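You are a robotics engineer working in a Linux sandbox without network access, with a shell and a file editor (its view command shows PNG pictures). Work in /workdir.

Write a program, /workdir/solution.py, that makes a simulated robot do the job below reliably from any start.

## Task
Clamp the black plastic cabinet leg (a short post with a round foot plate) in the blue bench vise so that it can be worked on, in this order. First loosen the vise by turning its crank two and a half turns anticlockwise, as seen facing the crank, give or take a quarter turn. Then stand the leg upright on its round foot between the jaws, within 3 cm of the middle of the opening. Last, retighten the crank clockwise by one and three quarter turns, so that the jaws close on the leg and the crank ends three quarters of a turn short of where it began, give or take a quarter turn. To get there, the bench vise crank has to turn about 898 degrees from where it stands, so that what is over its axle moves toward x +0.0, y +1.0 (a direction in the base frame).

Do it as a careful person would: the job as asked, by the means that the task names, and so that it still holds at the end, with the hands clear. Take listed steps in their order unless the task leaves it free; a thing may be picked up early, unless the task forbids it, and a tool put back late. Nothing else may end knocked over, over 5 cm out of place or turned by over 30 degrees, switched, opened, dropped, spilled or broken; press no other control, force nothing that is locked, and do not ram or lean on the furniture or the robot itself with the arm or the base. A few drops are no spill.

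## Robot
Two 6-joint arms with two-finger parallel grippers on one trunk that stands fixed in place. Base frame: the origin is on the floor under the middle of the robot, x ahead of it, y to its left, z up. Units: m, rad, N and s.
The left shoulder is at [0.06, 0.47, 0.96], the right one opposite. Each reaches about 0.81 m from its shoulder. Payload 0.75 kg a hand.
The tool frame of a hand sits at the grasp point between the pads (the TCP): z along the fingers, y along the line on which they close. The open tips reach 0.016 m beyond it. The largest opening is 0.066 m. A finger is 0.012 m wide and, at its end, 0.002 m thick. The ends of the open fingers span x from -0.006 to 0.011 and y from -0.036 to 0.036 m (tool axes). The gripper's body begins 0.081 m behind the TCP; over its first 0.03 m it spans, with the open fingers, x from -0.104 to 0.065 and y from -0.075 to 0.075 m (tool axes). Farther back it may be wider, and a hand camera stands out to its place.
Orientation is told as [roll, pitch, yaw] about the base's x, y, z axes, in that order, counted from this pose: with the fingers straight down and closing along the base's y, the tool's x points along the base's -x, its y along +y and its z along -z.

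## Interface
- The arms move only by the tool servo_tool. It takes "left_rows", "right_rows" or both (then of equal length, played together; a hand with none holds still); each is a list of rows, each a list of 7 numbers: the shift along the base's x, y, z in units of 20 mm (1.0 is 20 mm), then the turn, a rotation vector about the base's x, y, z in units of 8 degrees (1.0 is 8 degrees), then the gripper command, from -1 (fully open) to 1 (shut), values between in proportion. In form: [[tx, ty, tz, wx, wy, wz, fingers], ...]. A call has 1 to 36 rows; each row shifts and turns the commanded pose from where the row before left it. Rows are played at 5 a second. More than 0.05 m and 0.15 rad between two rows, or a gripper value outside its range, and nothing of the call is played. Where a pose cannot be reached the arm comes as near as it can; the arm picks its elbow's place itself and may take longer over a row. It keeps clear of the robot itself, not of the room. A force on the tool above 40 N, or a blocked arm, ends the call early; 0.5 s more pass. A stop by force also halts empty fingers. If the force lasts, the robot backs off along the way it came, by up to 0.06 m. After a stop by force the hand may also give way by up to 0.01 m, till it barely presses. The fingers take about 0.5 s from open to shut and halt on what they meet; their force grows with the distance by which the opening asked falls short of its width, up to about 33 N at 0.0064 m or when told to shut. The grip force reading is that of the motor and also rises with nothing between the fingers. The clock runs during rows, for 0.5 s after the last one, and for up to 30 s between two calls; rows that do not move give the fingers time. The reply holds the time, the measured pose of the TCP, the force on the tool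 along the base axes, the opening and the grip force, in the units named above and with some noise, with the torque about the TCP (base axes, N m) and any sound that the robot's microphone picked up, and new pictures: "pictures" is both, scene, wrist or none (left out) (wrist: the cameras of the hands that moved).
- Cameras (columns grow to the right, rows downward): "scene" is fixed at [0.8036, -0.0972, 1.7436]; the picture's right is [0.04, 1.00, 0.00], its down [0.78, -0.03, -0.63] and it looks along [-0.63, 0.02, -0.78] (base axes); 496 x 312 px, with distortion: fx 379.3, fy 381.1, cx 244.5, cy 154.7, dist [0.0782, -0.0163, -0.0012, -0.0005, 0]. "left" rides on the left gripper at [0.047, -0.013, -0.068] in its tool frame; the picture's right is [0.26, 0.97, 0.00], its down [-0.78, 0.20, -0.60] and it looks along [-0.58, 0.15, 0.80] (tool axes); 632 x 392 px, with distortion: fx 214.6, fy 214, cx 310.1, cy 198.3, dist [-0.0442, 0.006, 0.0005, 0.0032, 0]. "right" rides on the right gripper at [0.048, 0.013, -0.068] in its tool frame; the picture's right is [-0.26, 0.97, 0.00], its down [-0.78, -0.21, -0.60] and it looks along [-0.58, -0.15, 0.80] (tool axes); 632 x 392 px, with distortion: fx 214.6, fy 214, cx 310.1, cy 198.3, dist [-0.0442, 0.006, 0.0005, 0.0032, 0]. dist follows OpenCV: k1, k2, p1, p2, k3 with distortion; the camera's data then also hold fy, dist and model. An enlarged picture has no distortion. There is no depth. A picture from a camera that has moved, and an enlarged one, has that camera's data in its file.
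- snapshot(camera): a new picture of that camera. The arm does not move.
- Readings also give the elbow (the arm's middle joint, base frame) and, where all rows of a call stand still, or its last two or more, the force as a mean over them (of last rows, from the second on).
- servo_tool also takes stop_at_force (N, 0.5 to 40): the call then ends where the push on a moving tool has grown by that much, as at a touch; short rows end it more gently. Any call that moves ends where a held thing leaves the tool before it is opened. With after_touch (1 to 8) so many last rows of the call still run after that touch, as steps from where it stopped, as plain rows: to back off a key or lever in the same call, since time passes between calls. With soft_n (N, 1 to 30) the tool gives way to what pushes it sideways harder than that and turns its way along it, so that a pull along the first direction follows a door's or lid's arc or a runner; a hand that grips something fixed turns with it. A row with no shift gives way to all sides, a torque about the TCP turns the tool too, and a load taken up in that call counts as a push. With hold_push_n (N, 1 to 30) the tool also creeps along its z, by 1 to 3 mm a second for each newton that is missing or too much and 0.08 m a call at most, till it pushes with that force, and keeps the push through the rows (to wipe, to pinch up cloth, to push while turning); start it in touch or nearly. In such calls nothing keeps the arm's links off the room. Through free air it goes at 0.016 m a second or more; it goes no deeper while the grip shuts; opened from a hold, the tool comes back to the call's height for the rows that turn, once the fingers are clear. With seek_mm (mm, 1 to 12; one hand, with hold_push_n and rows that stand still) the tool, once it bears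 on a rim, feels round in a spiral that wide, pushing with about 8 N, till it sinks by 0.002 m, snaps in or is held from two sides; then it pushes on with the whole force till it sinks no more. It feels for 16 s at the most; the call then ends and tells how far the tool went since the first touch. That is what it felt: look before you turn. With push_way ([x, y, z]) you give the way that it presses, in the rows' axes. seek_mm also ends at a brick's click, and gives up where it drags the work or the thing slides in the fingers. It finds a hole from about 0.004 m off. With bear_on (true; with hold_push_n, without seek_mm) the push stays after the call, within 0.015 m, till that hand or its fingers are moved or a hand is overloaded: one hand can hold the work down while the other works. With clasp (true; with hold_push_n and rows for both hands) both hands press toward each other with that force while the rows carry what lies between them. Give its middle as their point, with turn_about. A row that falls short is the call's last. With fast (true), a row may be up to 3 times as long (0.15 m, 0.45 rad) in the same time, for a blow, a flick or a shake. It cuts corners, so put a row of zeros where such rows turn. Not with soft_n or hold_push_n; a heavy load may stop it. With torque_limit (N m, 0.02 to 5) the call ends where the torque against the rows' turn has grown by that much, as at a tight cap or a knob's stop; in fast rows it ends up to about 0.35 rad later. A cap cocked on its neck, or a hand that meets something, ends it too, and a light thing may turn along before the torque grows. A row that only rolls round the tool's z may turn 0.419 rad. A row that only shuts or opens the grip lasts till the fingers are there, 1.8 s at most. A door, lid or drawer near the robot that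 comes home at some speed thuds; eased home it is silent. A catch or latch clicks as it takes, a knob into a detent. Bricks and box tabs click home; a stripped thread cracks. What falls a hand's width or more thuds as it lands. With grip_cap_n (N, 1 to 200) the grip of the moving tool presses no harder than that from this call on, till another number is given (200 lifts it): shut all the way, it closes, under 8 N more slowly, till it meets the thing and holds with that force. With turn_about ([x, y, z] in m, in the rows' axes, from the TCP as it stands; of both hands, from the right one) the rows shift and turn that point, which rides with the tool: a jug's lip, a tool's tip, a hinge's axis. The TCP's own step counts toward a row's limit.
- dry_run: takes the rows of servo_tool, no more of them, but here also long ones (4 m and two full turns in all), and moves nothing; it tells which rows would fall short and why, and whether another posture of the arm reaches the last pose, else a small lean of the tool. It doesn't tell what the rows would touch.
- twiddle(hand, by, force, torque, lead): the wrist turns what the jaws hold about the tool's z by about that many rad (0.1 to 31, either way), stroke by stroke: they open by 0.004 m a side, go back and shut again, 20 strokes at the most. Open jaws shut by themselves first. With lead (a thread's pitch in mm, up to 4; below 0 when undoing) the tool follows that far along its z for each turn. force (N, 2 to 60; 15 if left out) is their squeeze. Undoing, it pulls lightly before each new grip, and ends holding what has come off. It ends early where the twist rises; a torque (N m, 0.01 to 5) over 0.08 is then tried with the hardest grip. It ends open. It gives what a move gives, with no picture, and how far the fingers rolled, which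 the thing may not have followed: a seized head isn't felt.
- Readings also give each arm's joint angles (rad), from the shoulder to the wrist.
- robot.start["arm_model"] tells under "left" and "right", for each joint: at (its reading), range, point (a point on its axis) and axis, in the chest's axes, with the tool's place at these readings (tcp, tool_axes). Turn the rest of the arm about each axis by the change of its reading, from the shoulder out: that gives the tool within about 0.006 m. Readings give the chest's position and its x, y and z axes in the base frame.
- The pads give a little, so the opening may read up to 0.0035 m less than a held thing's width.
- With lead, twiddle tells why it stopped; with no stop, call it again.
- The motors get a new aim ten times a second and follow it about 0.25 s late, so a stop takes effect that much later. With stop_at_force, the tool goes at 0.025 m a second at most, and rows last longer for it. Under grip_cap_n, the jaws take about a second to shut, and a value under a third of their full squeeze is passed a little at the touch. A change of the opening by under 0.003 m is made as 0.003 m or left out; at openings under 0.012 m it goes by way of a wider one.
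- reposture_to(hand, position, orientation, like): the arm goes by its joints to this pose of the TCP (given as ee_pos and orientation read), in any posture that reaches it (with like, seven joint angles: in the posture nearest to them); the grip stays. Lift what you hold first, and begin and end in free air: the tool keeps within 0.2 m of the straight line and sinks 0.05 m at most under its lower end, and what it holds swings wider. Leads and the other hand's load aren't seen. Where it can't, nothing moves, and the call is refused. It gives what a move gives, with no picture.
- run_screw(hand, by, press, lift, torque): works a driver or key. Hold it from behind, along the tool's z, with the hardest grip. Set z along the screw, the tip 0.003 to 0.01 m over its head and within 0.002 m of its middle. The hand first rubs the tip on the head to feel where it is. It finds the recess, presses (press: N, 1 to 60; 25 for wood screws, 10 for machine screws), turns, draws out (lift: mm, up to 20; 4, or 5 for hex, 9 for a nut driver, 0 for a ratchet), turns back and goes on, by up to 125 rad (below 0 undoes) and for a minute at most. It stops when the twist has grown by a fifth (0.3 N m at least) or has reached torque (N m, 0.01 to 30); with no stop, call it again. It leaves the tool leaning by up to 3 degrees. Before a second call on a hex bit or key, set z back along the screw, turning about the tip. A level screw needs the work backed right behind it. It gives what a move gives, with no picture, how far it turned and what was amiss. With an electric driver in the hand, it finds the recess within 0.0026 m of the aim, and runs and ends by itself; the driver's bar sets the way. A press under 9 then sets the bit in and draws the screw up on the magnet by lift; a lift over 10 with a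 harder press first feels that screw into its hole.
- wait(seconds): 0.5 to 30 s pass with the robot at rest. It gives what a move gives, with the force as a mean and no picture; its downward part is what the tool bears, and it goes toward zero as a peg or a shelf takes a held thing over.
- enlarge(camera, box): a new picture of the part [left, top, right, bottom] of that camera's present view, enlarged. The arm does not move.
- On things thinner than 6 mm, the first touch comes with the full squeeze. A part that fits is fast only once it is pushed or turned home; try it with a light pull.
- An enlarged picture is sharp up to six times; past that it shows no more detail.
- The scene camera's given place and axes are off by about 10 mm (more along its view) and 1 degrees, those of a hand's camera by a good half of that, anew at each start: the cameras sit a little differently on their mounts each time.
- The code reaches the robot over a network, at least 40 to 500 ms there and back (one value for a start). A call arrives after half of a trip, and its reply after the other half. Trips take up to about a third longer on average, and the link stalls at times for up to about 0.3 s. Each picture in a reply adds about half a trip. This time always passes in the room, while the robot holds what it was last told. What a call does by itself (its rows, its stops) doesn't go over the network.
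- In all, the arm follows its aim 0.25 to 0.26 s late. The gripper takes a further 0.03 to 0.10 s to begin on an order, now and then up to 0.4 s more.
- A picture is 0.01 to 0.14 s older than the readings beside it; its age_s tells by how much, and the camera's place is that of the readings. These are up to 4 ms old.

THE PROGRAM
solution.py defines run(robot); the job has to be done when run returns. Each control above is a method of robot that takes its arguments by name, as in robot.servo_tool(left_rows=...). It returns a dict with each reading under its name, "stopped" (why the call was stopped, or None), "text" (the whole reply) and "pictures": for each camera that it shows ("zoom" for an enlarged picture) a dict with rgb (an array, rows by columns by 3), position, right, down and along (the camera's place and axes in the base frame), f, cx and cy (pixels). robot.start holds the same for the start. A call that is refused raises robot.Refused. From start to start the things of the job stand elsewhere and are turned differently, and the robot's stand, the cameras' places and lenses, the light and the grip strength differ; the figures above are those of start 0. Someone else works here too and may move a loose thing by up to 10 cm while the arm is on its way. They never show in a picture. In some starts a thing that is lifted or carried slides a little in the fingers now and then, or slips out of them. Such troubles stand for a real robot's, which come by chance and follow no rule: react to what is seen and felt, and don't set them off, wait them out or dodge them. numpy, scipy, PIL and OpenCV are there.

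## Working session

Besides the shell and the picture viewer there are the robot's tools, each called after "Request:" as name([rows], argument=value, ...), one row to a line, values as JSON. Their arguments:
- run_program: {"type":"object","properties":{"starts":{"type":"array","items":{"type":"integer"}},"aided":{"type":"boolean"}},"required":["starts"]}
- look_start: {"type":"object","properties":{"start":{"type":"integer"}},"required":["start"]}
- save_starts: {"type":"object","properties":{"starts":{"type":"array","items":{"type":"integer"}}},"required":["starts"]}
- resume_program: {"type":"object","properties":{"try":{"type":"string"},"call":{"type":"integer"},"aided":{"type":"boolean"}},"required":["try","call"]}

Start 0 reads:
clock: 0.0
left_ee_pos: [0.2737, 0.3173, 1.1867]
left_orientation: [0.005, 0.005, 0.0]
left_wrist_force: [-0.2, -0.7, 0.4]
left_torque: [-0.04, -0.06, -0.04]
left_gripper_width: 0.066
left_finger_force: 0.1
left_joint angles: [0.621, -0.23, 0.0, 1.386, 0.0, 1.993, 0.62]
left_elbow: [0.052, 0.4761, 1.266]
right_ee_pos: [0.3007, -0.47, 1.1584]
right_orientation: [0.002, 0.005, -0.004]
right_wrist_force: [-0.5, 0.4, 1.6]
right_torque: [0.0, 0.05, 0.01]
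right_gripper_width: 0.066
right_finger_force: 0.2
right_joint angles: [0.0, -0.335, 0.0, 1.583, 0.002, 1.901, 0.003]
right_elbow: [0.0172, -0.4699, 1.2631]
chest position: [0.0001, -0.0002, 0.96]
chest axes: [[1.0, 0.0, 0.0], [0.0, 1.0, 0.0], [0.0, 0.0, 1.0]]
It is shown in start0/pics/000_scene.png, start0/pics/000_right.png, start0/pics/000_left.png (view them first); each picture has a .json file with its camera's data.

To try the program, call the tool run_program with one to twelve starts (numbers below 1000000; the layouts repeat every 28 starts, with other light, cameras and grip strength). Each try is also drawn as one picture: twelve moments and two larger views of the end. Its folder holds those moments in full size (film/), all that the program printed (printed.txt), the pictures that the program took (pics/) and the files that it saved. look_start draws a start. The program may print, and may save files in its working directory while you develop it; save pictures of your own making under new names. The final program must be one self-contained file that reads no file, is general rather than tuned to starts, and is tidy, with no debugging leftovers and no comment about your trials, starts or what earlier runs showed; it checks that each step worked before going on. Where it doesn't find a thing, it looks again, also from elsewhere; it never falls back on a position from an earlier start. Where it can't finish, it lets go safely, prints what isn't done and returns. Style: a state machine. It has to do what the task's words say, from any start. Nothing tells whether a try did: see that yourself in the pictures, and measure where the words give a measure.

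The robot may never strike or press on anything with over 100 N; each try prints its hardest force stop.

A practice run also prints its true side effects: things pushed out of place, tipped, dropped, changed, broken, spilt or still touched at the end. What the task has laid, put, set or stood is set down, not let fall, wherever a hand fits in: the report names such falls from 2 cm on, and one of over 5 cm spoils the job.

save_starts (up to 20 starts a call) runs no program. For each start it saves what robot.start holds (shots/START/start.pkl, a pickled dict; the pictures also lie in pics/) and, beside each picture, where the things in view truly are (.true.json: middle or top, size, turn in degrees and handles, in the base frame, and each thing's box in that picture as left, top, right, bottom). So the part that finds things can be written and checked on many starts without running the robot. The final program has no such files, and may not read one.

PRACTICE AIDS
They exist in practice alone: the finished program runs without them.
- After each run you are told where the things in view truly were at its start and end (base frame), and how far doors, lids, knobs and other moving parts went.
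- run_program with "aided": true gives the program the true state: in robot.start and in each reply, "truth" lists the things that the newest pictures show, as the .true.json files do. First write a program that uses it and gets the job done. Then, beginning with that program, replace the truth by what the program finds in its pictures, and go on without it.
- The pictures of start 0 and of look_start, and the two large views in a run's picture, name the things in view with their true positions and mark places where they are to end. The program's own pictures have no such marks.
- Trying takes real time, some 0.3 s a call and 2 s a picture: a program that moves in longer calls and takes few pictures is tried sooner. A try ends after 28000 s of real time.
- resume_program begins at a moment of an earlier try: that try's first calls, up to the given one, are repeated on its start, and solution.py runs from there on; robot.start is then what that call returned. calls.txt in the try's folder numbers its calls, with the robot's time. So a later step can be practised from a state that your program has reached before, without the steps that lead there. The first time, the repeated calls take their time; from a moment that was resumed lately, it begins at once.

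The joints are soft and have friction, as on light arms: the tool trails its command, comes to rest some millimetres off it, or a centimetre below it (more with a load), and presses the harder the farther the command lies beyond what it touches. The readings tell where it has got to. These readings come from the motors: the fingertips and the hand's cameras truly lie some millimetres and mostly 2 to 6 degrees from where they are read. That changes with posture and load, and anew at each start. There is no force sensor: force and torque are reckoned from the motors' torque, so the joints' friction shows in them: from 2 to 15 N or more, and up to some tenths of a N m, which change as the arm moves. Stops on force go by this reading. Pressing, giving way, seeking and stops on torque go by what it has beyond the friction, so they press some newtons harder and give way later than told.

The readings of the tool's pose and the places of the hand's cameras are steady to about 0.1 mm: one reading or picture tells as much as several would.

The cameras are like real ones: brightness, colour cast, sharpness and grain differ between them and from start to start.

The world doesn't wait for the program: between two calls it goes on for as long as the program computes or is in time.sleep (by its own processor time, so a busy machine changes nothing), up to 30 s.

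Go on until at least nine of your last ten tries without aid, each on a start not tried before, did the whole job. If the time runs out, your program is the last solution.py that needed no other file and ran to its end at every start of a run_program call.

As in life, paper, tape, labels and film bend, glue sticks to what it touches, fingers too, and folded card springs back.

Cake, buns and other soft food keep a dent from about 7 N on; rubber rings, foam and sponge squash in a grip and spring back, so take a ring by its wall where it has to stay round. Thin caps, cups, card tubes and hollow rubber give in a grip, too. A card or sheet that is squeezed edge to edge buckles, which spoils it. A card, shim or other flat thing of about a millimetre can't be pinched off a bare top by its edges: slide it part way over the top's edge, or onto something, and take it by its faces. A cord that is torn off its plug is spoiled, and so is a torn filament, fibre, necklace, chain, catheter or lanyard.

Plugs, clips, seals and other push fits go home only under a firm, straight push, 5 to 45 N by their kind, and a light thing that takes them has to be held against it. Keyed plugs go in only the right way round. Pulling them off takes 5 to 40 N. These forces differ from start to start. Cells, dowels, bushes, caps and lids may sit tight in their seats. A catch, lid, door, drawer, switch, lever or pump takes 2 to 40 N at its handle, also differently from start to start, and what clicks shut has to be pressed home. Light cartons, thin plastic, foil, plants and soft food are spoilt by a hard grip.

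```bash
cd /workdir; ls -laR . | head -50; cat start0/pics/*.json; nproc; python3 -V
```

```text
.:
total 16
drwxr-xr-x  4 agent agent 4096 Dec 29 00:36 .
drwxr-xr-x 22 root  root  4096 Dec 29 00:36 ..
drwxr-xr-x  2 agent agent 4096 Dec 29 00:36 pics
drwxr-xr-x  3 agent agent 4096 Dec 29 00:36 start0

./pics:
total 8
drwxr-xr-x 2 agent agent 4096 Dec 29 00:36 .
drwxr-xr-x 4 agent agent 4096 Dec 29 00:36 ..

./start0:
total 12
drwxr-xr-x 3 agent agent 4096 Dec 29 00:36 .
drwxr-xr-x 4 agent agent 4096 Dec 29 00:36 ..
drwxr-xr-x 2 agent agent 4096 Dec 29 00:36 pics

./start0/pics:
total 908
drwxr-xr-x 2 agent agent   4096 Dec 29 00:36 .
drwxr-xr-x 3 agent agent   4096 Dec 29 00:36 ..
-rw-r--r-- 1 agent agent    275 Jan  1  1970 000_left.json
-rw-r--r-- 1 agent agent 354378 Jan  1  1970 000_left.png
-rw-r--r-- 1 agent agent    277 Jan  1  1970 000_right.json
-rw-r--r-- 1 agent agent 283910 Jan  1  1970 000_right.png
-rw-r--r-- 1 agent agent    277 Jan  1  1970 000_scene.json
-rw-r--r-- 1 agent agent 263210 Jan  1  1970 000_scene.png
{"position": [0.2267, 0.3049, 1.2535], "right": [-0.2541, 0.9671, 0.0058], "down": [0.7793, 0.2012, 0.5934], "along": [0.5728, 0.1553, -0.8048], "f": 214.6, "cx": 310.1, "cy": 198.3, "fy": 214.0, "dist": [-0.0442, 0.006, 0.0005, 0.0032, 0], "model": "radial", "age_s": 0.024}{"position": [0.2536, -0.458, 1.2257], "right": [0.2606, 0.9655, -0.0015], "down": [0.7779, -0.2091, 0.5925], "along": [0.5718, -0.1556, -0.8055], "f": 214.6, "cx": 310.1, "cy": 198.3, "fy": 214.0, "dist": [-0.0442, 0.006, 0.0005, 0.0032, 0], "model": "radial", "age_s": 0.055}{"position": [0.8036, -0.0972, 1.7436], "right": [0.035, 0.9994, 0.0], "down": [0.7787, -0.0273, -0.6267], "along": [-0.6264, 0.0219, -0.7792], "f": 379.3, "cx": 244.5, "cy": 154.7, "fy": 381.1, "dist":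 [0.0782, -0.0163, -0.0012, -0.0005, 0], "model": "radial", "age_s": 0.026}2
Python 3.13.15
```

View /workdir/start0/pics/000_scene.png

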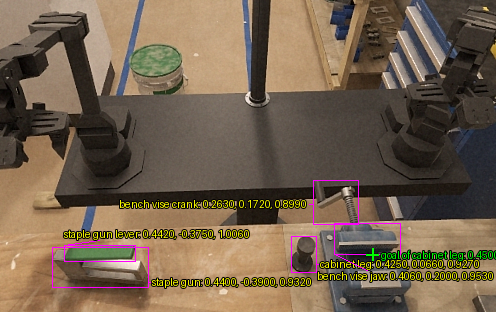

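View /workdir/start0/pics/000_right.png

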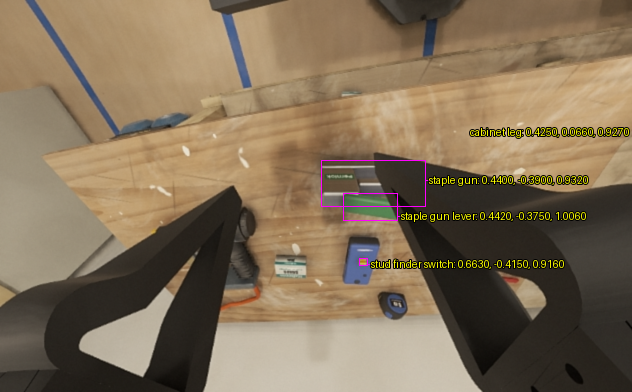

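View /workdir/start0/pics/000_left.png

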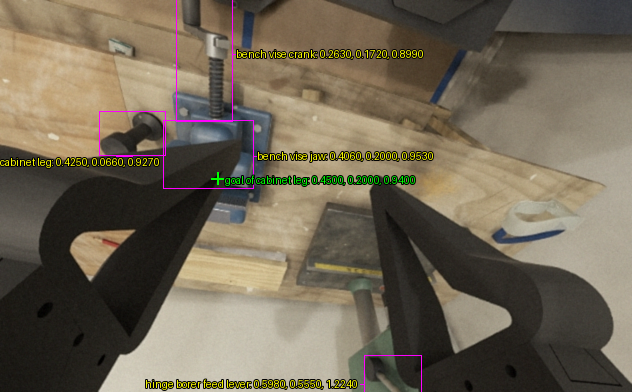

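Request:
save_starts(starts=[0,1,2,3,4,5,6,7,8,9,10,11,12,13,14,15,16,17,18,19])

```text
shots/0: start.pkl, pics/000_scene.true.json, pics/000_right.true.json, pics/000_left.true.json
shots/1: start.pkl, pics/000_scene.true.json, pics/000_right.true.json, pics/000_left.true.json
shots/2: start.pkl, pics/000_scene.true.json, pics/000_right.true.json, pics/000_left.true.json
shots/3: start.pkl, pics/000_scene.true.json, pics/000_right.true.json, pics/000_left.true.json
shots/4: start.pkl, pics/000_scene.true.json, pics/000_right.true.json, pics/000_left.true.json
shots/5: start.pkl, pics/000_scene.true.json, pics/000_right.true.json, pics/000_left.true.json
shots/6: start.pkl, pics/000_scene.true.json, pics/000_right.true.json, pics/000_left.true.json
shots/7: start.pkl, pics/000_scene.true.json, pics/000_right.true.json, pics/000_left.true.json
shots/8: start.pkl, pics/000_scene.true.json, pics/000_right.true.json, pics/000_left.true.json
shots/9: start.pkl, pics/000_scene.true.json, pics/000_right.true.json, pics/000_left.true.json
shots/10: start.pkl, pics/000_scene.true.json, pics/000_right.true.json, pics/000_left.true.json
shots/11: start.pkl, pics/000_scene.true.json, pics/000_right.true.json, pics/000_left.true.json
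shots/12: start.pkl, pics/000_scene.true.json, pics/000_right.true.json, pics/000_left.true.json
shots/13: start.pkl, pics/000_scene.true.json, pics/000_right.true.json, pics/000_left.true.json
shots/14: start.pkl, pics/000_scene.true.json, pics/000_right.true.json, pics/000_left.true.json
shots/15: start.pkl, pics/000_scene.true.json, pics/000_right.true.json, pics/000_left.true.json
shots/16: start.pkl, pics/000_scene.true.json, pics/000_right.true.json, pics/000_left.true.json
shots/17: start.pkl, pics/000_scene.true.json, pics/000_right.true.json, pics/000_left.true.json
shots/18: start.pkl, pics/000_scene.true.json, pics/000_right.true.json, pics/000_left.true.json
shots/19: start.pkl, pics/000_scene.true.json, pics/000_right.true.json, pics/000_left.true.json
```

Request:
look_start(start=1)

```text
clock: 0.0
left_ee_pos: [0.2871, 0.3047, 1.1899]
left_orientation: [0.005, 0.007, -0.002]
left_wrist_force: [0.0, -1.1, 0.0]
left_torque: [0.0, -0.04, 0.01]
left_gripper_width: 0.0661
left_finger_force: 0.1
left_joint angles: [0.63, -0.166, 0.0, 1.311, 0.0, 2.005, 0.627]
left_elbow: [0.068, 0.4642, 1.266]
right_ee_pos: [0.301, -0.4696, 1.1584]
right_orientation: [0.002, 0.005, -0.002]
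right_wrist_force: [0.3, -0.3, 1.3]
right_torque: [-0.07, 0.03, -0.01]
right_gripper_width: 0.0661
right_finger_force: 0.0
right_joint angles: [0.0, -0.335, 0.0, 1.583, 0.002, 1.899, 0.002]
right_elbow: [0.0182, -0.4701, 1.263]
chest position: [0.0001, 0.0001, 0.9601]
chest axes: [[1.0, 0.0, 0.0], [0.0, 1.0, 0.0], [0.0, 0.0, 1.0]]
pictures: runs/002_start1/pics/000_scene.png, runs/002_start1/pics/000_right.png, runs/002_start1/pics/000_left.png
```

Request:
save_starts(starts=[20,21,22,23,24,25,26,27,28,29,30,31,32,33,34,35,36,37,38,39])

```text
shots/20: start.pkl, pics/000_scene.true.json, pics/000_right.true.json, pics/000_left.true.json
shots/21: start.pkl, pics/000_scene.true.json, pics/000_right.true.json, pics/000_left.true.json
shots/22: start.pkl, pics/000_scene.true.json, pics/000_right.true.json, pics/000_left.true.json
shots/23: start.pkl, pics/000_scene.true.json, pics/000_right.true.json, pics/000_left.true.json
shots/24: start.pkl, pics/000_scene.true.json, pics/000_right.true.json, pics/000_left.true.json
shots/25: start.pkl, pics/000_scene.true.json, pics/000_right.true.json, pics/000_left.true.json
shots/26: start.pkl, pics/000_scene.true.json, pics/000_right.true.json, pics/000_left.true.json
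shots/27: start.pkl, pics/000_scene.true.json, pics/000_right.true.json, pics/000_left.true.json
shots/28: start.pkl, pics/000_scene.true.json, pics/000_right.true.json, pics/000_left.true.json
shots/29: start.pkl, pics/000_scene.true.json, pics/000_right.true.json, pics/000_left.true.json
shots/30: start.pkl, pics/000_scene.true.json, pics/000_right.true.json, pics/000_left.true.json
shots/31: start.pkl, pics/000_scene.true.json, pics/000_right.true.json, pics/000_left.true.json
shots/32: start.pkl, pics/000_scene.true.json, pics/000_right.true.json, pics/000_left.true.json
shots/33: start.pkl, pics/000_scene.true.json, pics/000_right.true.json, pics/000_left.true.json
shots/34: start.pkl, pics/000_scene.true.json, pics/000_right.true.json, pics/000_left.true.json
shots/35: start.pkl, pics/000_scene.true.json, pics/000_right.true.json, pics/000_left.true.json
shots/36: start.pkl, pics/000_scene.true.json, pics/000_right.true.json, pics/000_left.true.json
shots/37: start.pkl, pics/000_scene.true.json, pics/000_right.true.json, pics/000_left.true.json
shots/38: start.pkl, pics/000_scene.true.json, pics/000_right.true.json, pics/000_left.true.json
shots/39: start.pkl, pics/000_scene.true.json, pics/000_right.true.json, pics/000_left.true.json
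```

```bash
cd /workdir; ls -R shots/0 runs; cat shots/0/pics/*.true.json; python3 -c "
import pickle
s=pickle.load(open('shots/0/start.pkl','rb'))
for k,v in s.items():
    if k=='pictures':
        for c,p in v.items(): print(c,{a:(b if a!='rgb' else b.shape) for a,b in p.items()})
    else: print(k,v)
"
```

```text
runs:
002_start1

runs/002_start1:
pics

runs/002_start1/pics:
000_left.json
000_left.png
000_right.json
000_right.png
000_scene.json
000_scene.png

shots/0:
pics
start.pkl

shots/0/pics:
000_left.json
000_left.png
000_left.true.json
000_right.json
000_right.png
000_right.true.json
000_scene.json
000_scene.png
000_scene.true.json
{"time_s": 0.0, "things": [{"name": "bench vise crank", "centre": [0.263, 0.172, 0.899], "handles": [[0.216, 0.146, 0.871]], "moves": "turns", "axis": [1.0, 0.0, 0.0], "pivot": [0.266, 0.2, 0.93], "now": 3378.0, "shut_open": [0.0, 4200.0], "box": [176, -10, 232, 121]}, {"name": "cabinet leg", "centre": [0.425, 0.066, 0.927], "size": [0.052, 0.052, 0.095], "yaw": 96.0, "tilt": 0, "foot_top_z": [0.88, 0.975], "box": [99, 111, 165, 155]}, {"name": "bench vise throat", "top": [0.43, 0.2, 0.94], "size": [0.26, 0.1], "yaw": -90.0}, {"name": "staple gun lever", "centre": [0.442, -0.375, 1.006], "handles": [[0.448, -0.331, 1.02]], "moves": "turns", "axis": [-0.99, 0.14, 0.0], "pivot": [0.432, -0.449, 0.98], "now": -0.0, "shut_open": [0.0, 19.0]}, {"name": "staple gun", "centre": [0.44, -0.39, 0.932], "size": [0.18, 0.026, 0.105], "yaw": -98.0, "tilt": 0, "foot_top_z": [0.88, 0.985]}, {"name": "bench vise jaw", "centre": [0.406, 0.2, 0.953], "moves": "slides", "axis": [1.0, 0.0, 0.0], "now": 0.0563, "shut_open": [0.0, 0.07], "box": [163, 120, 253, 188]}, {"name": "hinge borer feed lever", "centre": [0.598, 0.555, 1.224], "handles": [[0.534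, 0.555, 1.269]], "moves": "turns", "axis": [0.0, -1.0, 0.0], "pivot": [0.69, 0.555, 1.16], "now": -0.0, "shut_open": [0.0, 60.0], "box": [364, 355, 421, 409]}, {"name": "stud finder switch", "centre": [0.663, -0.415, 0.916], "handles": [[0.663, -0.415, 0.919]], "moves": "slides", "axis": [0.98, -0.17, 0.0], "now": 0.0, "shut_open": [0.0, 0.014]}]}{"time_s": 0.0, "things": [{"name": "bench vise crank", "centre": [0.263, 0.172, 0.899], "handles": [[0.216, 0.146, 0.871]], "moves": "turns", "axis": [1.0, 0.0, 0.0], "pivot": [0.266, 0.2, 0.93], "now": 3378.0, "shut_open": [0.0, 4200.0]}, {"name": "cabinet leg", "centre": [0.425, 0.066, 0.927], "size": [0.052, 0.052, 0.095], "yaw": 96.0, "tilt": 0, "foot_top_z": [0.88, 0.975], "box": [638, 122, 645, 139]}, {"name": "bench vise throat", "top": [0.43, 0.2, 0.94], "size": [0.26, 0.1], "yaw": -90.0}, {"name": "staple gun lever", "centre": [0.442, -0.375, 1.006], "handles": [[0.448, -0.331, 1.02]], "moves": "turns", "axis": [-0.99, 0.14, 0.0], "pivot": [0.432, -0.449, 0.98], "now": -0.0, "shut_open": [0.0, 19.0], "box": [343, 193, 397, 220]}, {"name": "staple gun", "centre": [0.44, -0.39, 0.932], "size": [0.18, 0.026, 0.105], "yaw": -98.0, "tilt": 0, "foot_top_z": [0.88, 0.985], "box": [321, 160, 425, 206]}, {"name": "bench vise jaw", "centre": [0.406, 0.2, 0.953], "moves": "slides", "axis": [1.0, 0.0, 0.0], "now": 0.0563, "shut_open": [0.0, 0.07]}, {"name": "hinge borer feed lever", "centre": [0.598, 0.555, 1.224], "handles": [[0.534, 0.555, 1.269]], "moves": "turns", "axis": [0.0, -1.0, 0.0], "pivot": [0.69, 0.555, 1.16], "now": -0.0, "shut_open": [0.0, 60.0]}, {"name": "stud finder switch", "centre": [0.663, -0.415, 0.916], "handles": [[0.663, -0.415, 0.919]], "moves": "slides", "axis": [0.98, -0.17, 0.0], "now": 0.0, "shut_open":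 [0.0, 0.014], "box": [359, 258, 367, 265]}]}{"time_s": 0.0, "things": [{"name": "bench vise crank", "centre": [0.263, 0.172, 0.899], "handles": [[0.216, 0.146, 0.871]], "moves": "turns", "axis": [1.0, 0.0, 0.0], "pivot": [0.266, 0.2, 0.93], "now": 3378.0, "shut_open": [0.0, 4200.0], "box": [313, 180, 358, 224]}, {"name": "cabinet leg", "centre": [0.425, 0.066, 0.927], "size": [0.052, 0.052, 0.095], "yaw": 96.0, "tilt": 0, "foot_top_z": [0.88, 0.975], "box": [291, 236, 316, 272]}, {"name": "bench vise throat", "top": [0.43, 0.2, 0.94], "size": [0.26, 0.1], "yaw": -90.0}, {"name": "staple gun lever", "centre": [0.442, -0.375, 1.006], "handles": [[0.448, -0.331, 1.02]], "moves": "turns", "axis": [-0.99, 0.14, 0.0], "pivot": [0.432, -0.449, 0.98], "now": -0.0, "shut_open": [0.0, 19.0], "box": [64, 245, 135, 261]}, {"name": "staple gun", "centre": [0.44, -0.39, 0.932], "size": [0.18, 0.026, 0.105], "yaw": -98.0, "tilt": 0, "foot_top_z": [0.88, 0.985], "box": [52, 247, 148, 287]}, {"name": "bench vise jaw", "centre": [0.406, 0.2, 0.953], "moves": "slides", "axis": [1.0, 0.0, 0.0], "now": 0.0563, "shut_open": [0.0, 0.07], "box": [334, 223, 400, 254]}, {"name": "hinge borer feed lever", "centre": [0.598, 0.555, 1.224], "handles": [[0.534, 0.555, 1.269]], "moves": "turns", "axis": [0.0, -1.0, 0.0], "pivot": [0.69, 0.555, 1.16], "now": -0.0, "shut_open": [0.0, 60.0]}, {"name": "stud finder switch", "centre": [0.663, -0.415, 0.916], "handles": [[0.663, -0.415, 0.919]], "moves": "slides", "axis": [0.98, -0.17, 0.0], "now": 0.0, "shut_open": [0.0, 0.014]}]}stopped None
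text clock: 0.0
left_ee_pos: [0.2737, 0.3173, 1.1867]
left_orientation: [0.005, 0.005, 0.0]
left_wrist_force: [-0.2, -0.7, 0.4]
left_torque: [-0.04, -0.06, -0.04]
left_gripper_width: 0.066
left_finger_force: 0.1
left_joint angles: [0.621, -0.23, 0.0, 1.386, 0.0, 1.993, 0.62]
left_elbow: [0.052, 0.4761, 1.266]
right_ee_pos: [0.3007, -0.47, 1.1584]
right_orientation: [0.002, 0.005, -0.004]
right_wrist_force: [-0.5, 0.4, 1.6]
right_torque: [0.0, 0.05, 0.01]
right_gripper_width: 0.066
right_finger_force: 0.2
right_joint angles: [0.0, -0.335, 0.0, 1.583, 0.002, 1.901, 0.003]
right_elbow: [0.0172, -0.4699, 1.2631]
chest position: [0.0001, -0.0002, 0.96]
chest axes: [[1.0, 0.0, 0.0], [0.0, 1.0, 0.0], [0.0, 0.0, 1.0]]
clock 0.0
left_ee_pos [0.2737, 0.3173, 1.1867]
left_orientation [0.005, 0.005, 0.0]
left_wrist_force [-0.2, -0.7, 0.4]
left_torque [-0.04, -0.06, -0.04]
left_gripper_width 0.066
left_finger_force 0.1
left_joint angles [0.621, -0.23, 0.0, 1.386, 0.0, 1.993, 0.62]
left_elbow [0.052, 0.4761, 1.266]
right_ee_pos [0.3007, -0.47, 1.1584]
right_orientation [0.002, 0.005, -0.004]
right_wrist_force [-0.5, 0.4, 1.6]
right_torque [0.0, 0.05, 0.01]
right_gripper_width 0.066
right_finger_force 0.2
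right_joint angles [0.0, -0.335, 0.0, 1.583, 0.002, 1.901, 0.003]
right_elbow [0.0172, -0.4699, 1.2631]
chest position [0.0001, -0.0002, 0.96]
chest axes [[1.0, 0.0, 0.0], [0.0, 1.0, 0.0], [0.0, 0.0, 1.0]]
scene {'position': array([ 0.8036, -0.0972,  1.7436]), 'right': array([0.035 , 0.9994, 0.    ]), 'down': array([ 0.7787, -0.0273, -0.6267]), 'along': array([-0.6264,  0.0219, -0.7792]), 'f': 379.3, 'cx': 244.5, 'cy': 154.7, 'fy': 381.1, 'dist': array([ 0.0782, -0.0163, -0.0012, -0.0005,  0.    ]), 'model': 'radial', 'age_s': 0.026, 'rgb': (312, 496, 3)}
right {'position': array([ 0.2536, -0.458 ,  1.2257]), 'right': array([ 0.2606,  0.9655, -0.0015]), 'down': array([ 0.7779, -0.2091,  0.5925]), 'along': array([ 0.5718, -0.1556, -0.8055]), 'f': 214.6, 'cx': 310.1, 'cy': 198.3, 'fy': 214.0, 'dist': array([-0.0442,  0.006 ,  0.0005,  0.0032,  0.    ]), 'model': 'radial', 'age_s': 0.055, 'rgb': (392, 632, 3)}
left {'position': array([0.2267, 0.3049, 1.2535]), 'right': array([-0.2541,  0.9671,  0.0058]), 'down': array([0.7793, 0.2012, 0.5934]), 'along': array([ 0.5728,  0.1553, -0.8048]), 'f': 214.6, 'cx': 310.1, 'cy': 198.3, 'fy': 214.0, 'dist': array([-0.0442,  0.006 ,  0.0005,  0.0032,  0.    ]), 'model': 'radial', 'age_s': 0.024, 'rgb': (392, 632, 3)}
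arm_model {'left': {'at': [0.62116, -0.22969, 0.0, 1.38666, -0.00087, 1.99334, 0.61942], 'range': [[-3.05433, 3.05433], [-1.81514, 1.22173], [0.0, 0.0], [0.03491, 3.10669], [-3.05433, 3.05433], [-1.8326, 2.19911], [-3.05433, 3.05433]], 'point': [[0.06, 0.47, -0.048], [0.06, 0.47, 0.0], [0.06, 0.47, 0.0], [0.0516, 0.476, 0.3057], [0.2005, 0.3695, 0.3861], [0.275, 0.3162, 0.4263], [0.2743, 0.3168, 0.3216]], 'axis': [[0.0, 0.0, -1.0], [0.5819, 0.8132, 0.0], [0.0, 0.0, 0.0], [0.5819, 0.8132, 0.0], [-0.7446, 0.5328, -0.4022], [0.5817, 0.8134, 0.0007], [0.0066, -0.0056, 1.0]], 'slides': [False, False, False, False, False, False, False], 'tcp': [0.2737, 0.3173, 0.2266], 'tool_axes': [[-1.0, 0.0006, 0.0058], [0.0006, 1.0, 0.0056], [-0.0058, 0.0056, -1.0]]}, 'right': {'at': [-0.00035, -0.3358, 0.0, 1.58336, 0.00105, 1.90014, 0.00279], 'range': [[-3.05433, 3.05433], [-1.81514, 1.22173], [0.0, 0.0], [0.03491, 3.10669], [-3.05433, 3.05433], [-1.8326, 2.19911], [-3.05433, 3.05433]], 'point': [[0.06, -0.47, -0.0481], [0.06, -0.47, 0.0], [0.06, -0.47, 0.0], [0.0174, -0.47, 0.3029], [0.207, -0.4701, 0.3664], [0.3018, -0.4701, 0.3982], [0.3012, -0.47, 0.2934]], 'axis': [[0.0, 0.0, 1.0], [0.0004, 1.0, 0.0], [0.0, 0.0, 0.0], [0.0004, 1.0, 0.0], [0.9482, -0.0004, 0.3176], [0.0, 1.0, 0.001], [-0.0062, 0.001, -1.0]], 'slides': [False, False, False, False, False, False, False], 'tcp': [0.3007, -0.4699, 0.1984], 'tool_axes': [[-1.0, 0.0036, 0.0054], [0.0036, 1.0, 0.001], [-0.0054, 0.001, -1.0]]}}
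```

```bash
cd /workdir; python3 -c "
import pickle,json,numpy as np
for i in range(40):
    s=pickle.load(open(f'shots/{i}/start.pkl','rb'))
    t={x['name']:x for x in json.load(open(f'shots/{i}/pics/000_scene.true.json'))['things']}
    c=t.get('bench vise crank');l=t.get('cabinet leg');th=t.get('bench vise throat');j=t.get('bench vise jaw')
    h=np.array(c['handles'][0])-c['pivot']
    print(i,'piv',c['pivot'],'ax',c['axis'],'h',h.round(3),c['now'],c['shut_open'],'leg',l['centre'],l['size'],l['tilt'],'thr',th['top'],th['size'],th['yaw'],'jaw',j['centre'],j['now'])
for i in range(40):
    s=pickle.load(open(f'shots/{i}/start.pkl','rb'))
    t={x['name']:x for x in json.load(open(f'shots/{i}/pics/000_scene.true.json'))['things']}
    print(i,s['left_ee_pos'],s['right_ee_pos'],s['chest position'],s['pictures']['scene']['position'],s['pictures']['scene']['along'],[k for k in t if 'vise' not in k and 'leg' not in k])
"
```

```text
0 piv [0.266, 0.2, 0.93] ax [1.0, 0.0, 0.0] h [-0.05  -0.054 -0.059] 3378.0 [0.0, 4200.0] leg [0.425, 0.066, 0.927] [0.052, 0.052, 0.095] 0 thr [0.43, 0.2, 0.94] [0.26, 0.1] -90.0 jaw [0.406, 0.2, 0.953] 0.0563
1 piv [0.266, 0.25, 0.93] ax [1.0, 0.0, 0.0] h [-0.05  -0.054 -0.059] 3378.0 [0.0, 4200.0] leg [0.451, 0.033, 0.927] [0.052, 0.052, 0.095] 0 thr [0.43, 0.25, 0.94] [0.26, 0.1] -90.0 jaw [0.406, 0.25, 0.953] 0.0563
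2 piv [0.316, 0.3, 0.93] ax [1.0, 0.0, 0.0] h [-0.05  -0.054 -0.059] 3378.0 [0.0, 4200.0] leg [0.501, 0.109, 0.927] [0.052, 0.052, 0.095] 0 thr [0.48, 0.3, 0.94] [0.26, 0.1] -90.0 jaw [0.456, 0.3, 0.953] 0.0563
3 piv [0.366, 0.2, 0.93] ax [1.0, 0.0, 0.0] h [-0.05  -0.054 -0.059] 3378.0 [0.0, 4200.0] leg [0.55, -0.028, 0.927] [0.052, 0.052, 0.095] 0 thr [0.53, 0.2, 0.94] [0.26, 0.1] -90.0 jaw [0.506, 0.2, 0.953] 0.0563
4 piv [0.266, 0.2, 0.93] ax [1.0, 0.0, 0.0] h [-0.05  -0.054 -0.059] 3378.0 [0.0, 4200.0] leg [0.468, -0.032, 0.927] [0.052, 0.052, 0.095] 0 thr [0.43, 0.2, 0.94] [0.26, 0.1] -90.0 jaw [0.406, 0.2, 0.953] 0.0563
5 piv [0.366, 0.2, 0.93] ax [1.0, 0.0, 0.0] h [-0.05  -0.054 -0.059] 3378.0 [0.0, 4200.0] leg [0.55, -0.036, 0.927] [0.052, 0.052, 0.095] 0 thr [0.53, 0.2, 0.94] [0.26, 0.1] -90.0 jaw [0.506, 0.2, 0.953] 0.0563
6 piv [0.216, 0.25, 0.93] ax [1.0, 0.0, 0.0] h [-0.05  -0.054 -0.059] 3378.0 [0.0, 4200.0] leg [0.372, 0.054, 0.927] [0.052, 0.052, 0.095] 0 thr [0.38, 0.25, 0.94] [0.26, 0.1] -90.0 jaw [0.356, 0.25, 0.953] 0.0563
7 piv [0.316, 0.3, 0.93] ax [1.0, 0.0, 0.0] h [-0.05  -0.054 -0.059] 3378.0 [0.0, 4200.0] leg [0.483, 0.073, 0.927] [0.052, 0.052, 0.095] 0 thr [0.48, 0.3, 0.94] [0.26, 0.1] -90.0 jaw [0.456, 0.3, 0.953] 0.0563
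8 piv [0.316, 0.25, 0.93] ax [1.0, 0.0, 0.0] h [-0.05  -0.054 -0.059] 3378.0 [0.0, 4200.0] leg [0.512, 0.078, 0.927] [0.052, 0.052, 0.095] 0 thr [0.48, 0.25, 0.94] [0.26, 0.1] -90.0 jaw [0.456, 0.25, 0.953] 0.0563
9 piv [0.316, 0.25, 0.93] ax [1.0, 0.0, 0.0] h [-0.05  -0.054 -0.059] 3378.0 [0.0, 4200.0] leg [0.515, 0.095, 0.927] [0.052, 0.052, 0.095] 0 thr [0.48, 0.25, 0.94] [0.26, 0.1] -90.0 jaw [0.456, 0.25, 0.953] 0.0563
10 piv [0.366, 0.25, 0.93] ax [1.0, 0.0, 0.0] h [-0.05  -0.054 -0.059] 3378.0 [0.0, 4200.0] leg [0.534, 0.067, 0.927] [0.052, 0.052, 0.095] 0 thr [0.53, 0.25, 0.94] [0.26, 0.1] -90.0 jaw [0.506, 0.25, 0.953] 0.0563
11 piv [0.366, 0.25, 0.93] ax [1.0, 0.0, 0.0] h [-0.05  -0.054 -0.059] 3378.0 [0.0, 4200.0] leg [0.567, 0.031, 0.927] [0.052, 0.052, 0.095] 0 thr [0.53, 0.25, 0.94] [0.26, 0.1] -90.0 jaw [0.506, 0.25, 0.953] 0.0563
12 piv [0.316, 0.25, 0.93] ax [1.0, 0.0, 0.0] h [-0.05  -0.054 -0.059] 3378.0 [0.0, 4200.0] leg [0.483, 0.106, 0.927] [0.052, 0.052, 0.095] 0 thr [0.48, 0.25, 0.94] [0.26, 0.1] -90.0 jaw [0.456, 0.25, 0.953] 0.0563
13 piv [0.366, 0.25, 0.93] ax [1.0, 0.0, 0.0] h [-0.05  -0.054 -0.059] 3378.0 [0.0, 4200.0] leg [0.524, 0.059, 0.927] [0.052, 0.052, 0.095] 0 thr [0.53, 0.25, 0.94] [0.26, 0.1] -90.0 jaw [0.506, 0.25, 0.953] 0.0563
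14 piv [0.316, 0.25, 0.93] ax [1.0, 0.0, 0.0] h [-0.05  -0.054 -0.059] 3378.0 [0.0, 4200.0] leg [0.505, 0.051, 0.927] [0.052, 0.052, 0.095] 0 thr [0.48, 0.25, 0.94] [0.26, 0.1] -90.0 jaw [0.456, 0.25, 0.953] 0.0563
15 piv [0.366, 0.25, 0.93] ax [1.0, 0.0, 0.0] h [-0.05  -0.054 -0.059] 3378.0 [0.0, 4200.0] leg [0.526, 0.036, 0.927] [0.052, 0.052, 0.095] 0 thr [0.53, 0.25, 0.94] [0.26, 0.1] -90.0 jaw [0.506, 0.25, 0.953] 0.0563
16 piv [0.266, 0.25, 0.93] ax [1.0, 0.0, 0.0] h [-0.05  -0.054 -0.059] 3378.0 [0.0, 4200.0] leg [0.455, 0.031, 0.927] [0.052, 0.052, 0.095] 0 thr [0.43, 0.25, 0.94] [0.26, 0.1] -90.0 jaw [0.406, 0.25, 0.953] 0.0563
17 piv [0.366, 0.2, 0.93] ax [1.0, 0.0, 0.0] h [-0.05  -0.054 -0.059] 3378.0 [0.0, 4200.0] leg [0.525, -0.064, 0.927] [0.052, 0.052, 0.095] 0 thr [0.53, 0.2, 0.94] [0.26, 0.1] -90.0 jaw [0.506, 0.2, 0.953] 0.0563
18 piv [0.366, 0.2, 0.93] ax [1.0, 0.0, 0.0] h [-0.05  -0.054 -0.059] 3378.0 [0.0, 4200.0] leg [0.561, -0.023, 0.927] [0.052, 0.052, 0.095] 0 thr [0.53, 0.2, 0.94] [0.26, 0.1] -90.0 jaw [0.506, 0.2, 0.953] 0.0563
19 piv [0.316, 0.2, 0.93] ax [1.0, 0.0, 0.0] h [-0.05  -0.054 -0.059] 3378.0 [0.0, 4200.0] leg [0.485, 0.067, 0.927] [0.052, 0.052, 0.095] 0 thr [0.48, 0.2, 0.94] [0.26, 0.1] -90.0 jaw [0.456, 0.2, 0.953] 0.0563
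20 piv [0.316, 0.2, 0.93] ax [1.0, 0.0, 0.0] h [-0.05  -0.054 -0.059] 3378.0 [0.0, 4200.0] leg [0.475, -0.042, 0.927] [0.052, 0.052, 0.095] 0 thr [0.48, 0.2, 0.94] [0.26, 0.1] -90.0 jaw [0.456, 0.2, 0.953] 0.0563
21 piv [0.316, 0.25, 0.93] ax [1.0, 0.0, 0.0] h [-0.05  -0.054 -0.059] 3378.0 [0.0, 4200.0] leg [0.472, 0.037, 0.927] [0.052, 0.052, 0.095] 0 thr [0.48, 0.25, 0.94] [0.26, 0.1] -90.0 jaw [0.456, 0.25, 0.953] 0.0563
22 piv [0.316, 0.2, 0.93] ax [1.0, 0.0, 0.0] h [-0.05  -0.054 -0.059] 3378.0 [0.0, 4200.0] leg [0.507, -0.033, 0.927] [0.052, 0.052, 0.095] 0 thr [0.48, 0.2, 0.94] [0.26, 0.1] -90.0 jaw [0.456, 0.2, 0.953] 0.0563
23 piv [0.366, 0.25, 0.93] ax [1.0, 0.0, 0.0] h [-0.05  -0.054 -0.059] 3378.0 [0.0, 4200.0] leg [0.563, 0.036, 0.927] [0.052, 0.052, 0.095] 0 thr [0.53, 0.25, 0.94] [0.26, 0.1] -90.0 jaw [0.506, 0.25, 0.953] 0.0563
24 piv [0.316, 0.25, 0.93] ax [1.0, 0.0, 0.0] h [-0.05  -0.054 -0.059] 3378.0 [0.0, 4200.0] leg [0.484, 0.133, 0.927] [0.052, 0.052, 0.095] 0 thr [0.48, 0.25, 0.94] [0.26, 0.1] -90.0 jaw [0.456, 0.25, 0.953] 0.0563
25 piv [0.266, 0.25, 0.93] ax [1.0, 0.0, 0.0] h [-0.05  -0.054 -0.059] 3378.0 [0.0, 4200.0] leg [0.453, 0.003, 0.927] [0.052, 0.052, 0.095] 0 thr [0.43, 0.25, 0.94] [0.26, 0.1] -90.0 jaw [0.406, 0.25, 0.953] 0.0563
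26 piv [0.366, 0.2, 0.93] ax [1.0, 0.0, 0.0] h [-0.05  -0.054 -0.059] 3378.0 [0.0, 4200.0] leg [0.548, -0.058, 0.927] [0.052, 0.052, 0.095] 0 thr [0.53, 0.2, 0.94] [0.26, 0.1] -90.0 jaw [0.506, 0.2, 0.953] 0.0563
27 piv [0.316, 0.25, 0.93] ax [1.0, 0.0, 0.0] h [-0.05  -0.054 -0.059] 3378.0 [0.0, 4200.0] leg [0.48, 0.139, 0.927] [0.052, 0.052, 0.095] 0 thr [0.48, 0.25, 0.94] [0.26, 0.1] -90.0 jaw [0.456, 0.25, 0.953] 0.0563
28 piv [0.266, 0.2, 0.93] ax [1.0, 0.0, 0.0] h [-0.05  -0.054 -0.059] 3378.0 [0.0, 4200.0] leg [0.425, 0.066, 0.927] [0.052, 0.052, 0.095] 0 thr [0.43, 0.2, 0.94] [0.26, 0.1] -90.0 jaw [0.406, 0.2, 0.953] 0.0563
29 piv [0.266, 0.25, 0.93] ax [1.0, 0.0, 0.0] h [-0.05  -0.054 -0.059] 3378.0 [0.0, 4200.0] leg [0.451, 0.033, 0.927] [0.052, 0.052, 0.095] 0 thr [0.43, 0.25, 0.94] [0.26, 0.1] -90.0 jaw [0.406, 0.25, 0.953] 0.0563
30 piv [0.316, 0.3, 0.93] ax [1.0, 0.0, 0.0] h [-0.05  -0.054 -0.059] 3378.0 [0.0, 4200.0] leg [0.501, 0.109, 0.927] [0.052, 0.052, 0.095] 0 thr [0.48, 0.3, 0.94] [0.26, 0.1] -90.0 jaw [0.456, 0.3, 0.953] 0.0563
31 piv [0.366, 0.2, 0.93] ax [1.0, 0.0, 0.0] h [-0.05  -0.054 -0.059] 3378.0 [0.0, 4200.0] leg [0.55, -0.028, 0.927] [0.052, 0.052, 0.095] 0 thr [0.53, 0.2, 0.94] [0.26, 0.1] -90.0 jaw [0.506, 0.2, 0.953] 0.0563
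32 piv [0.266, 0.2, 0.93] ax [1.0, 0.0, 0.0] h [-0.05  -0.054 -0.059] 3378.0 [0.0, 4200.0] leg [0.468, -0.032, 0.927] [0.052, 0.052, 0.095] 0 thr [0.43, 0.2, 0.94] [0.26, 0.1] -90.0 jaw [0.406, 0.2, 0.953] 0.0563
33 piv [0.366, 0.2, 0.93] ax [1.0, 0.0, 0.0] h [-0.05  -0.054 -0.059] 3378.0 [0.0, 4200.0] leg [0.55, -0.036, 0.927] [0.052, 0.052, 0.095] 0 thr [0.53, 0.2, 0.94] [0.26, 0.1] -90.0 jaw [0.506, 0.2, 0.953] 0.0563
34 piv [0.216, 0.25, 0.93] ax [1.0, 0.0, 0.0] h [-0.05  -0.054 -0.059] 3378.0 [0.0, 4200.0] leg [0.372, 0.054, 0.927] [0.052, 0.052, 0.095] 0 thr [0.38, 0.25, 0.94] [0.26, 0.1] -90.0 jaw [0.356, 0.25, 0.953] 0.0563
35 piv [0.316, 0.3, 0.93] ax [1.0, 0.0, 0.0] h [-0.05  -0.054 -0.059] 3378.0 [0.0, 4200.0] leg [0.483, 0.073, 0.927] [0.052, 0.052, 0.095] 0 thr [0.48, 0.3, 0.94] [0.26, 0.1] -90.0 jaw [0.456, 0.3, 0.953] 0.0563
36 piv [0.316, 0.25, 0.93] ax [1.0, 0.0, 0.0] h [-0.05  -0.054 -0.059] 3378.0 [0.0, 4200.0] leg [0.512, 0.078, 0.927] [0.052, 0.052, 0.095] 0 thr [0.48, 0.25, 0.94] [0.26, 0.1] -90.0 jaw [0.456, 0.25, 0.953] 0.0563
37 piv [0.316, 0.25, 0.93] ax [1.0, 0.0, 0.0] h [-0.05  -0.054 -0.059] 3378.0 [0.0, 4200.0] leg [0.515, 0.095, 0.927] [0.052, 0.052, 0.095] 0 thr [0.48, 0.25, 0.94] [0.26, 0.1] -90.0 jaw [0.456, 0.25, 0.953] 0.0563
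38 piv [0.366, 0.25, 0.93] ax [1.0, 0.0, 0.0] h [-0.05  -0.054 -0.059] 3378.0 [0.0, 4200.0] leg [0.534, 0.067, 0.927] [0.052, 0.052, 0.095] 0 thr [0.53, 0.25, 0.94] [0.26, 0.1] -90.0 jaw [0.506, 0.25, 0.953] 0.0563
39 piv [0.366, 0.25, 0.93] ax [1.0, 0.0, 0.0] h [-0.05  -0.054 -0.059] 3378.0 [0.0, 4200.0] leg [0.567, 0.031, 0.927] [0.052, 0.052, 0.095] 0 thr [0.53, 0.25, 0.94] [0.26, 0.1] -90.0 jaw [0.506, 0.25, 0.953] 0.0563
0 [0.2737, 0.3173, 1.1867] [0.3007, -0.47, 1.1584] [0.0001, -0.0002, 0.96] [ 0.8036 -0.0972  1.7436] [-0.6264  0.0219 -0.7792] ['staple gun lever', 'staple gun', 'hinge borer feed lever', 'stud finder switch']
1 [0.2871, 0.3047, 1.1899] [0.301, -0.4696, 1.1584] [0.0001, 0.0001, 0.9601] [ 0.9445 -0.2426  1.6004] [-0.7753  0.1931 -0.6014] ['staple gun lever', 'staple gun', 'brad nailer trigger', 'brad nailer', 'hinge borer feed lever', 'stud finder switch']
2 [0.362, 0.3886, 1.1164] [0.3004, -0.4697, 1.158] [-0.0, 0.0, 0.9601] [ 1.0117 -0.2682  1.5999] [-0.7802  0.2414 -0.577 ] ['staple gun lever', 'staple gun', 'hinge borer feed lever', 'brad nailer trigger', 'brad nailer']
3 [0.3086, 0.2828, 1.1164] [0.3004, -0.4698, 1.1584] [-0.0001, -0.0001, 0.96] [0.8048 0.3746 1.667 ] [-0.5119 -0.4131 -0.7532] ['staple gun lever', 'staple gun']
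4 [0.3416, 0.3583, 1.1164] [0.3007, -0.4702, 1.1582] [0.0002, -0.0001, 0.9601] [0.9571 0.2053 1.4822] [-0.806  -0.2543 -0.5345] ['staple gun lever', 'staple gun', 'hinge borer quill', 'stud finder switch', 'hinge borer bit']
5 [0.2856, 0.3065, 1.1829] [0.3005, -0.47, 1.1582] [-0.0, -0.0001, 0.9601] [0.8461 0.1455 1.7524] [-0.553  -0.1888 -0.8115] ['staple gun lever', 'staple gun']
6 [0.2946, 0.3619, 1.149] [0.3005, -0.4697, 1.1581] [0.0001, 0.0, 0.96] [0.8565 0.19   1.6372] [-0.693  -0.2393 -0.68  ] ['staple gun lever', 'staple gun', 'brad nailer trigger', 'brad nailer', 'stud finder switch', 'brad box', 'stud finder']
7 [0.3342, 0.3878, 1.117] [0.3003, -0.4699, 1.1586] [0.0, 0.0002, 0.96] [-0.2564  0.3206  1.7258] [ 0.59   -0.3125 -0.7445] ['staple gun lever', 'staple gun', 'brad nailer trigger', 'brad nailer']
8 [0.2733, 0.3856, 1.1169] [0.3008, -0.47, 1.158] [0.0003, -0.0, 0.9599] [ 1.0327 -0.053   1.5826] [-0.7985  0.0016 -0.6021] ['staple gun lever', 'staple gun']
9 [0.3222, 0.3441, 1.1407] [0.3005, -0.4704, 1.1581] [-0.0002, -0.0, 0.9601] [ 0.7055 -0.4108  1.7794] [-0.3908  0.5462 -0.7409] ['staple gun lever', 'staple gun', 'hinge borer feed lever']
10 [0.3421, 0.4092, 1.1402] [0.3004, -0.4706, 1.1583] [0.0, 0.0001, 0.9601] [ 0.8767 -0.2506  1.7399] [-0.6274  0.224  -0.7458] ['staple gun lever', 'staple gun']
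11 [0.2808, 0.4154, 1.1901] [0.3005, -0.4708, 1.1583] [-0.0, -0.0001, 0.9599] [ 1.1096 -0.1257  2.0507] [-0.6119  0.0673 -0.788 ] ['staple gun lever', 'staple gun']
12 [0.3495, 0.4837, 1.1532] [0.3005, -0.4702, 1.158] [-0.0002, -0.0001, 0.9601] [0.9547 0.1337 1.6963] [-0.6976 -0.0974 -0.7099] ['staple gun lever', 'staple gun', 'hinge borer feed lever', 'hinge borer switch', 'hinge borer quill']
13 [0.308, 0.4027, 1.1559] [0.3002, -0.4698, 1.1582] [0.0001, 0.0, 0.9599] [ 1.069  -0.0333  1.5812] [-7.942e-01 -1.000e-04 -6.077e-01] ['staple gun lever', 'staple gun', 'hinge borer feed lever']
14 [0.2539, 0.3329, 1.1908] [0.3003, -0.4697, 1.1582] [-0.0, 0.0001, 0.9599] [ 0.8919 -0.1649  1.7313] [-0.6645  0.1162 -0.7382] ['staple gun lever', 'staple gun']
15 [0.2841, 0.3707, 1.1168] [0.3007, -0.4696, 1.1583] [-0.0001, 0.0001, 0.9599] [ 0.8622 -0.2597  1.7721] [-0.6043  0.2296 -0.7629] ['staple gun lever', 'staple gun']
16 [0.3184, 0.4083, 1.1495] [0.3001, -0.47, 1.1585] [-0.0001, 0.0001, 0.9599] [ 0.9527 -0.0171  1.6035] [-0.7738 -0.0095 -0.6334] ['staple gun lever', 'staple gun', 'hinge borer feed lever', 'brad nailer trigger', 'brad nailer', 'stud finder switch']
17 [0.3366, 0.3748, 1.1164] [0.3004, -0.4701, 1.1584] [0.0, -0.0, 0.9599] [ 0.8386 -0.0032  1.7703] [-0.564  -0.0412 -0.8248] ['staple gun lever', 'staple gun']
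18 [0.2884, 0.3034, 1.1725] [0.3008, -0.4695, 1.1588] [-0.0, 0.0001, 0.9601] [ 0.2653 -0.7315  1.645 ] [ 0.0734  0.8294 -0.5538] ['staple gun lever', 'staple gun']
19 [0.3069, 0.4703, 1.1172] [0.3008, -0.4698, 1.1584] [0.0, -0.0, 0.9599] [ 0.9659 -0.1016  1.6721] [-0.7279  0.0812 -0.6809] ['staple gun lever', 'staple gun', 'spanner']
20 [0.3292, 0.3216, 1.1168] [0.3009, -0.4696, 1.1585] [0.0002, -0.0001, 0.9601] [ 1.0434 -0.1011  1.5154] [-0.8377  0.0273 -0.5455] ['staple gun lever', 'staple gun']
21 [0.2965, 0.4432, 1.117] [0.3004, -0.4703, 1.1586] [0.0001, 0.0, 0.9599] [ 1.0232 -0.173   1.5653] [-0.8068  0.1341 -0.5754] ['staple gun lever', 'staple gun']
22 [0.3505, 0.3935, 1.117] [0.3001, -0.47, 1.158] [0.0, 0.0, 0.96] [0.6857 0.3741 1.7312] [-0.4207 -0.4071 -0.8107] ['staple gun lever', 'staple gun', 'hinge borer quill']
23 [0.3135, 0.3694, 1.1168] [0.3009, -0.4704, 1.1585] [-0.0, 0.0, 0.96] [-0.2273  0.2865  1.6814] [ 0.616  -0.3172 -0.721 ] ['staple gun lever', 'staple gun']
24 [0.3582, 0.374, 1.1382] [0.3006, -0.4698, 1.1588] [-0.0001, 0.0, 0.9602] [ 0.7848 -0.3634  1.756 ] [-0.471   0.512  -0.7184] ['staple gun lever', 'staple gun', 'hinge borer feed lever']
25 [0.3017, 0.4498, 1.1713] [0.3005, -0.4697, 1.1582] [-0.0, 0.0001, 0.9598] [0.7804 0.5025 1.5976] [-0.5814 -0.4685 -0.6652] ['staple gun lever', 'staple gun', 'hinge borer feed lever', 'hinge borer switch', 'brad nailer trigger', 'brad nailer', 'hinge borer quill', 'stud finder switch']
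26 [0.2879, 0.3042, 1.1856] [0.3006, -0.47, 1.1581] [0.0001, -0.0001, 0.9601] [ 1.0528 -0.0673  1.5732] [-0.7929  0.0009 -0.6093] ['staple gun lever', 'staple gun']
27 [0.3075, 0.3839, 1.1666] [0.3005, -0.4698, 1.158] [-0.0, -0.0001, 0.9599] [ 1.0093 -0.0727  1.6134] [-0.7749  0.0269 -0.6316] ['staple gun lever', 'staple gun']
28 [0.3048, 0.4495, 1.1952] [0.3009, -0.4698, 1.1584] [0.0, -0.0, 0.9599] [ 0.8408 -0.0718  1.7603] [-0.6411  0.0645 -0.7647] ['staple gun lever', 'staple gun', 'hinge borer feed lever', 'hinge borer switch', 'hinge borer quill', 'stud finder switch', 'brad nailer trigger']
29 [0.3089, 0.449, 1.153] [0.301, -0.4695, 1.1583] [0.0, 0.0, 0.9601] [ 0.7345 -0.6042  1.5497] [-0.5703  0.629  -0.5283] ['staple gun lever', 'staple gun', 'hinge borer feed lever', 'hinge borer switch', 'brad nailer trigger', 'brad nailer', 'hinge borer quill', 'stud finder switch']
30 [0.3056, 0.4111, 1.1168] [0.3005, -0.4701, 1.158] [0.0001, 0.0002, 0.96] [-0.3346  0.2608  1.6812] [ 0.742  -0.0814 -0.6654] ['staple gun lever', 'staple gun', 'hinge borer feed lever', 'brad nailer trigger', 'brad nailer']
31 [0.3038, 0.2878, 1.1164] [0.3005, -0.47, 1.1583] [-0.0, -0.0, 0.9598] [ 0.9369 -0.148   1.7078] [-0.6724  0.076  -0.7363] ['staple gun lever', 'staple gun']
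32 [0.2507, 0.3357, 1.1879] [0.3008, -0.4703, 1.1583] [0.0001, 0.0001, 0.9601] [0.7514 0.1671 1.7424] [-0.5527 -0.2159 -0.8049] ['staple gun lever', 'staple gun', 'hinge borer feed lever', 'stud finder switch']
33 [0.396, 0.4197, 1.1161] [0.3007, -0.4699, 1.1583] [-0.0, 0.0, 0.96] [ 0.8415 -0.0193  1.7994] [-5.582e-01 -3.000e-04 -8.297e-01] ['staple gun lever', 'staple gun', 'hinge borer feed lever', 'hinge borer switch', 'hinge borer quill', 'hinge borer bit']
34 [0.3015, 0.4368, 1.1175] [0.3004, -0.4699, 1.1581] [0.0001, -0.0, 0.9601] [0.7062 0.12   1.8109] [-0.5278 -0.1438 -0.8371] ['staple gun lever', 'staple gun', 'brad nailer trigger', 'brad nailer', 'hinge borer quill', 'stud finder switch', 'hinge borer bit', 'brad box', 'stud finder']
35 [0.3398, 0.4298, 1.1171] [0.3004, -0.4698, 1.1587] [0.0001, -0.0, 0.96] [ 0.9843 -0.0899  1.6793] [-0.7335  0.0614 -0.6769] ['staple gun lever', 'staple gun', 'brad nailer trigger', 'brad nailer']
36 [0.3346, 0.4844, 1.1165] [0.3007, -0.47, 1.1582] [-0.0002, 0.0, 0.9601] [0.8519 0.2182 1.7745] [-0.5873 -0.1809 -0.7889] ['staple gun lever', 'staple gun', 'hinge borer quill']
37 [0.3832, 0.4282, 1.1161] [0.3005, -0.4703, 1.1583] [0.0, 0.0003, 0.9601] [ 0.9902 -0.2608  1.5784] [-0.7806  0.2338 -0.5797] ['staple gun lever', 'staple gun', 'hinge borer quill', 'hinge borer bit']
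38 [0.2946, 0.3358, 1.1652] [0.3003, -0.4704, 1.1585] [-0.0001, 0.0, 0.9599] [0.9576 0.3622 1.5818] [-0.6681 -0.364  -0.649 ] ['staple gun lever', 'staple gun']
39 [0.3455, 0.4883, 1.1169] [0.3007, -0.4705, 1.1583] [-0.0, -0.0001, 0.9601] [0.9047 0.0123 1.8053] [-0.5944 -0.0032 -0.8042] ['staple gun lever', 'staple gun']
```

```bash
cd /workdir; mkdir -p v; python3 -c "
import pickle,numpy as np,cv2
for cam,n in (('scene',4),('left',3)):
  for b in range(0,28,n*n if cam=='left' else 16):
    ims=[]
    for i in range(b,b+(n*n)):
        s=pickle.load(open(f'shots/{i}/start.pkl','rb'))
        im=s['pictures'][cam]['rgb'][...,::-1].copy()
        cv2.putText(im,str(i),(5,20),0,0.7,(0,255,255),2)
        ims.append(im)
    cv2.imwrite(f'v/{cam}{b}.png',np.vstack([np.hstack(ims[r*n:r*n+n]) for r in range(n)]))
"; ls v
```

```text
left0.png
left18.png
left27.png
left9.png
scene0.png
scene16.png
```

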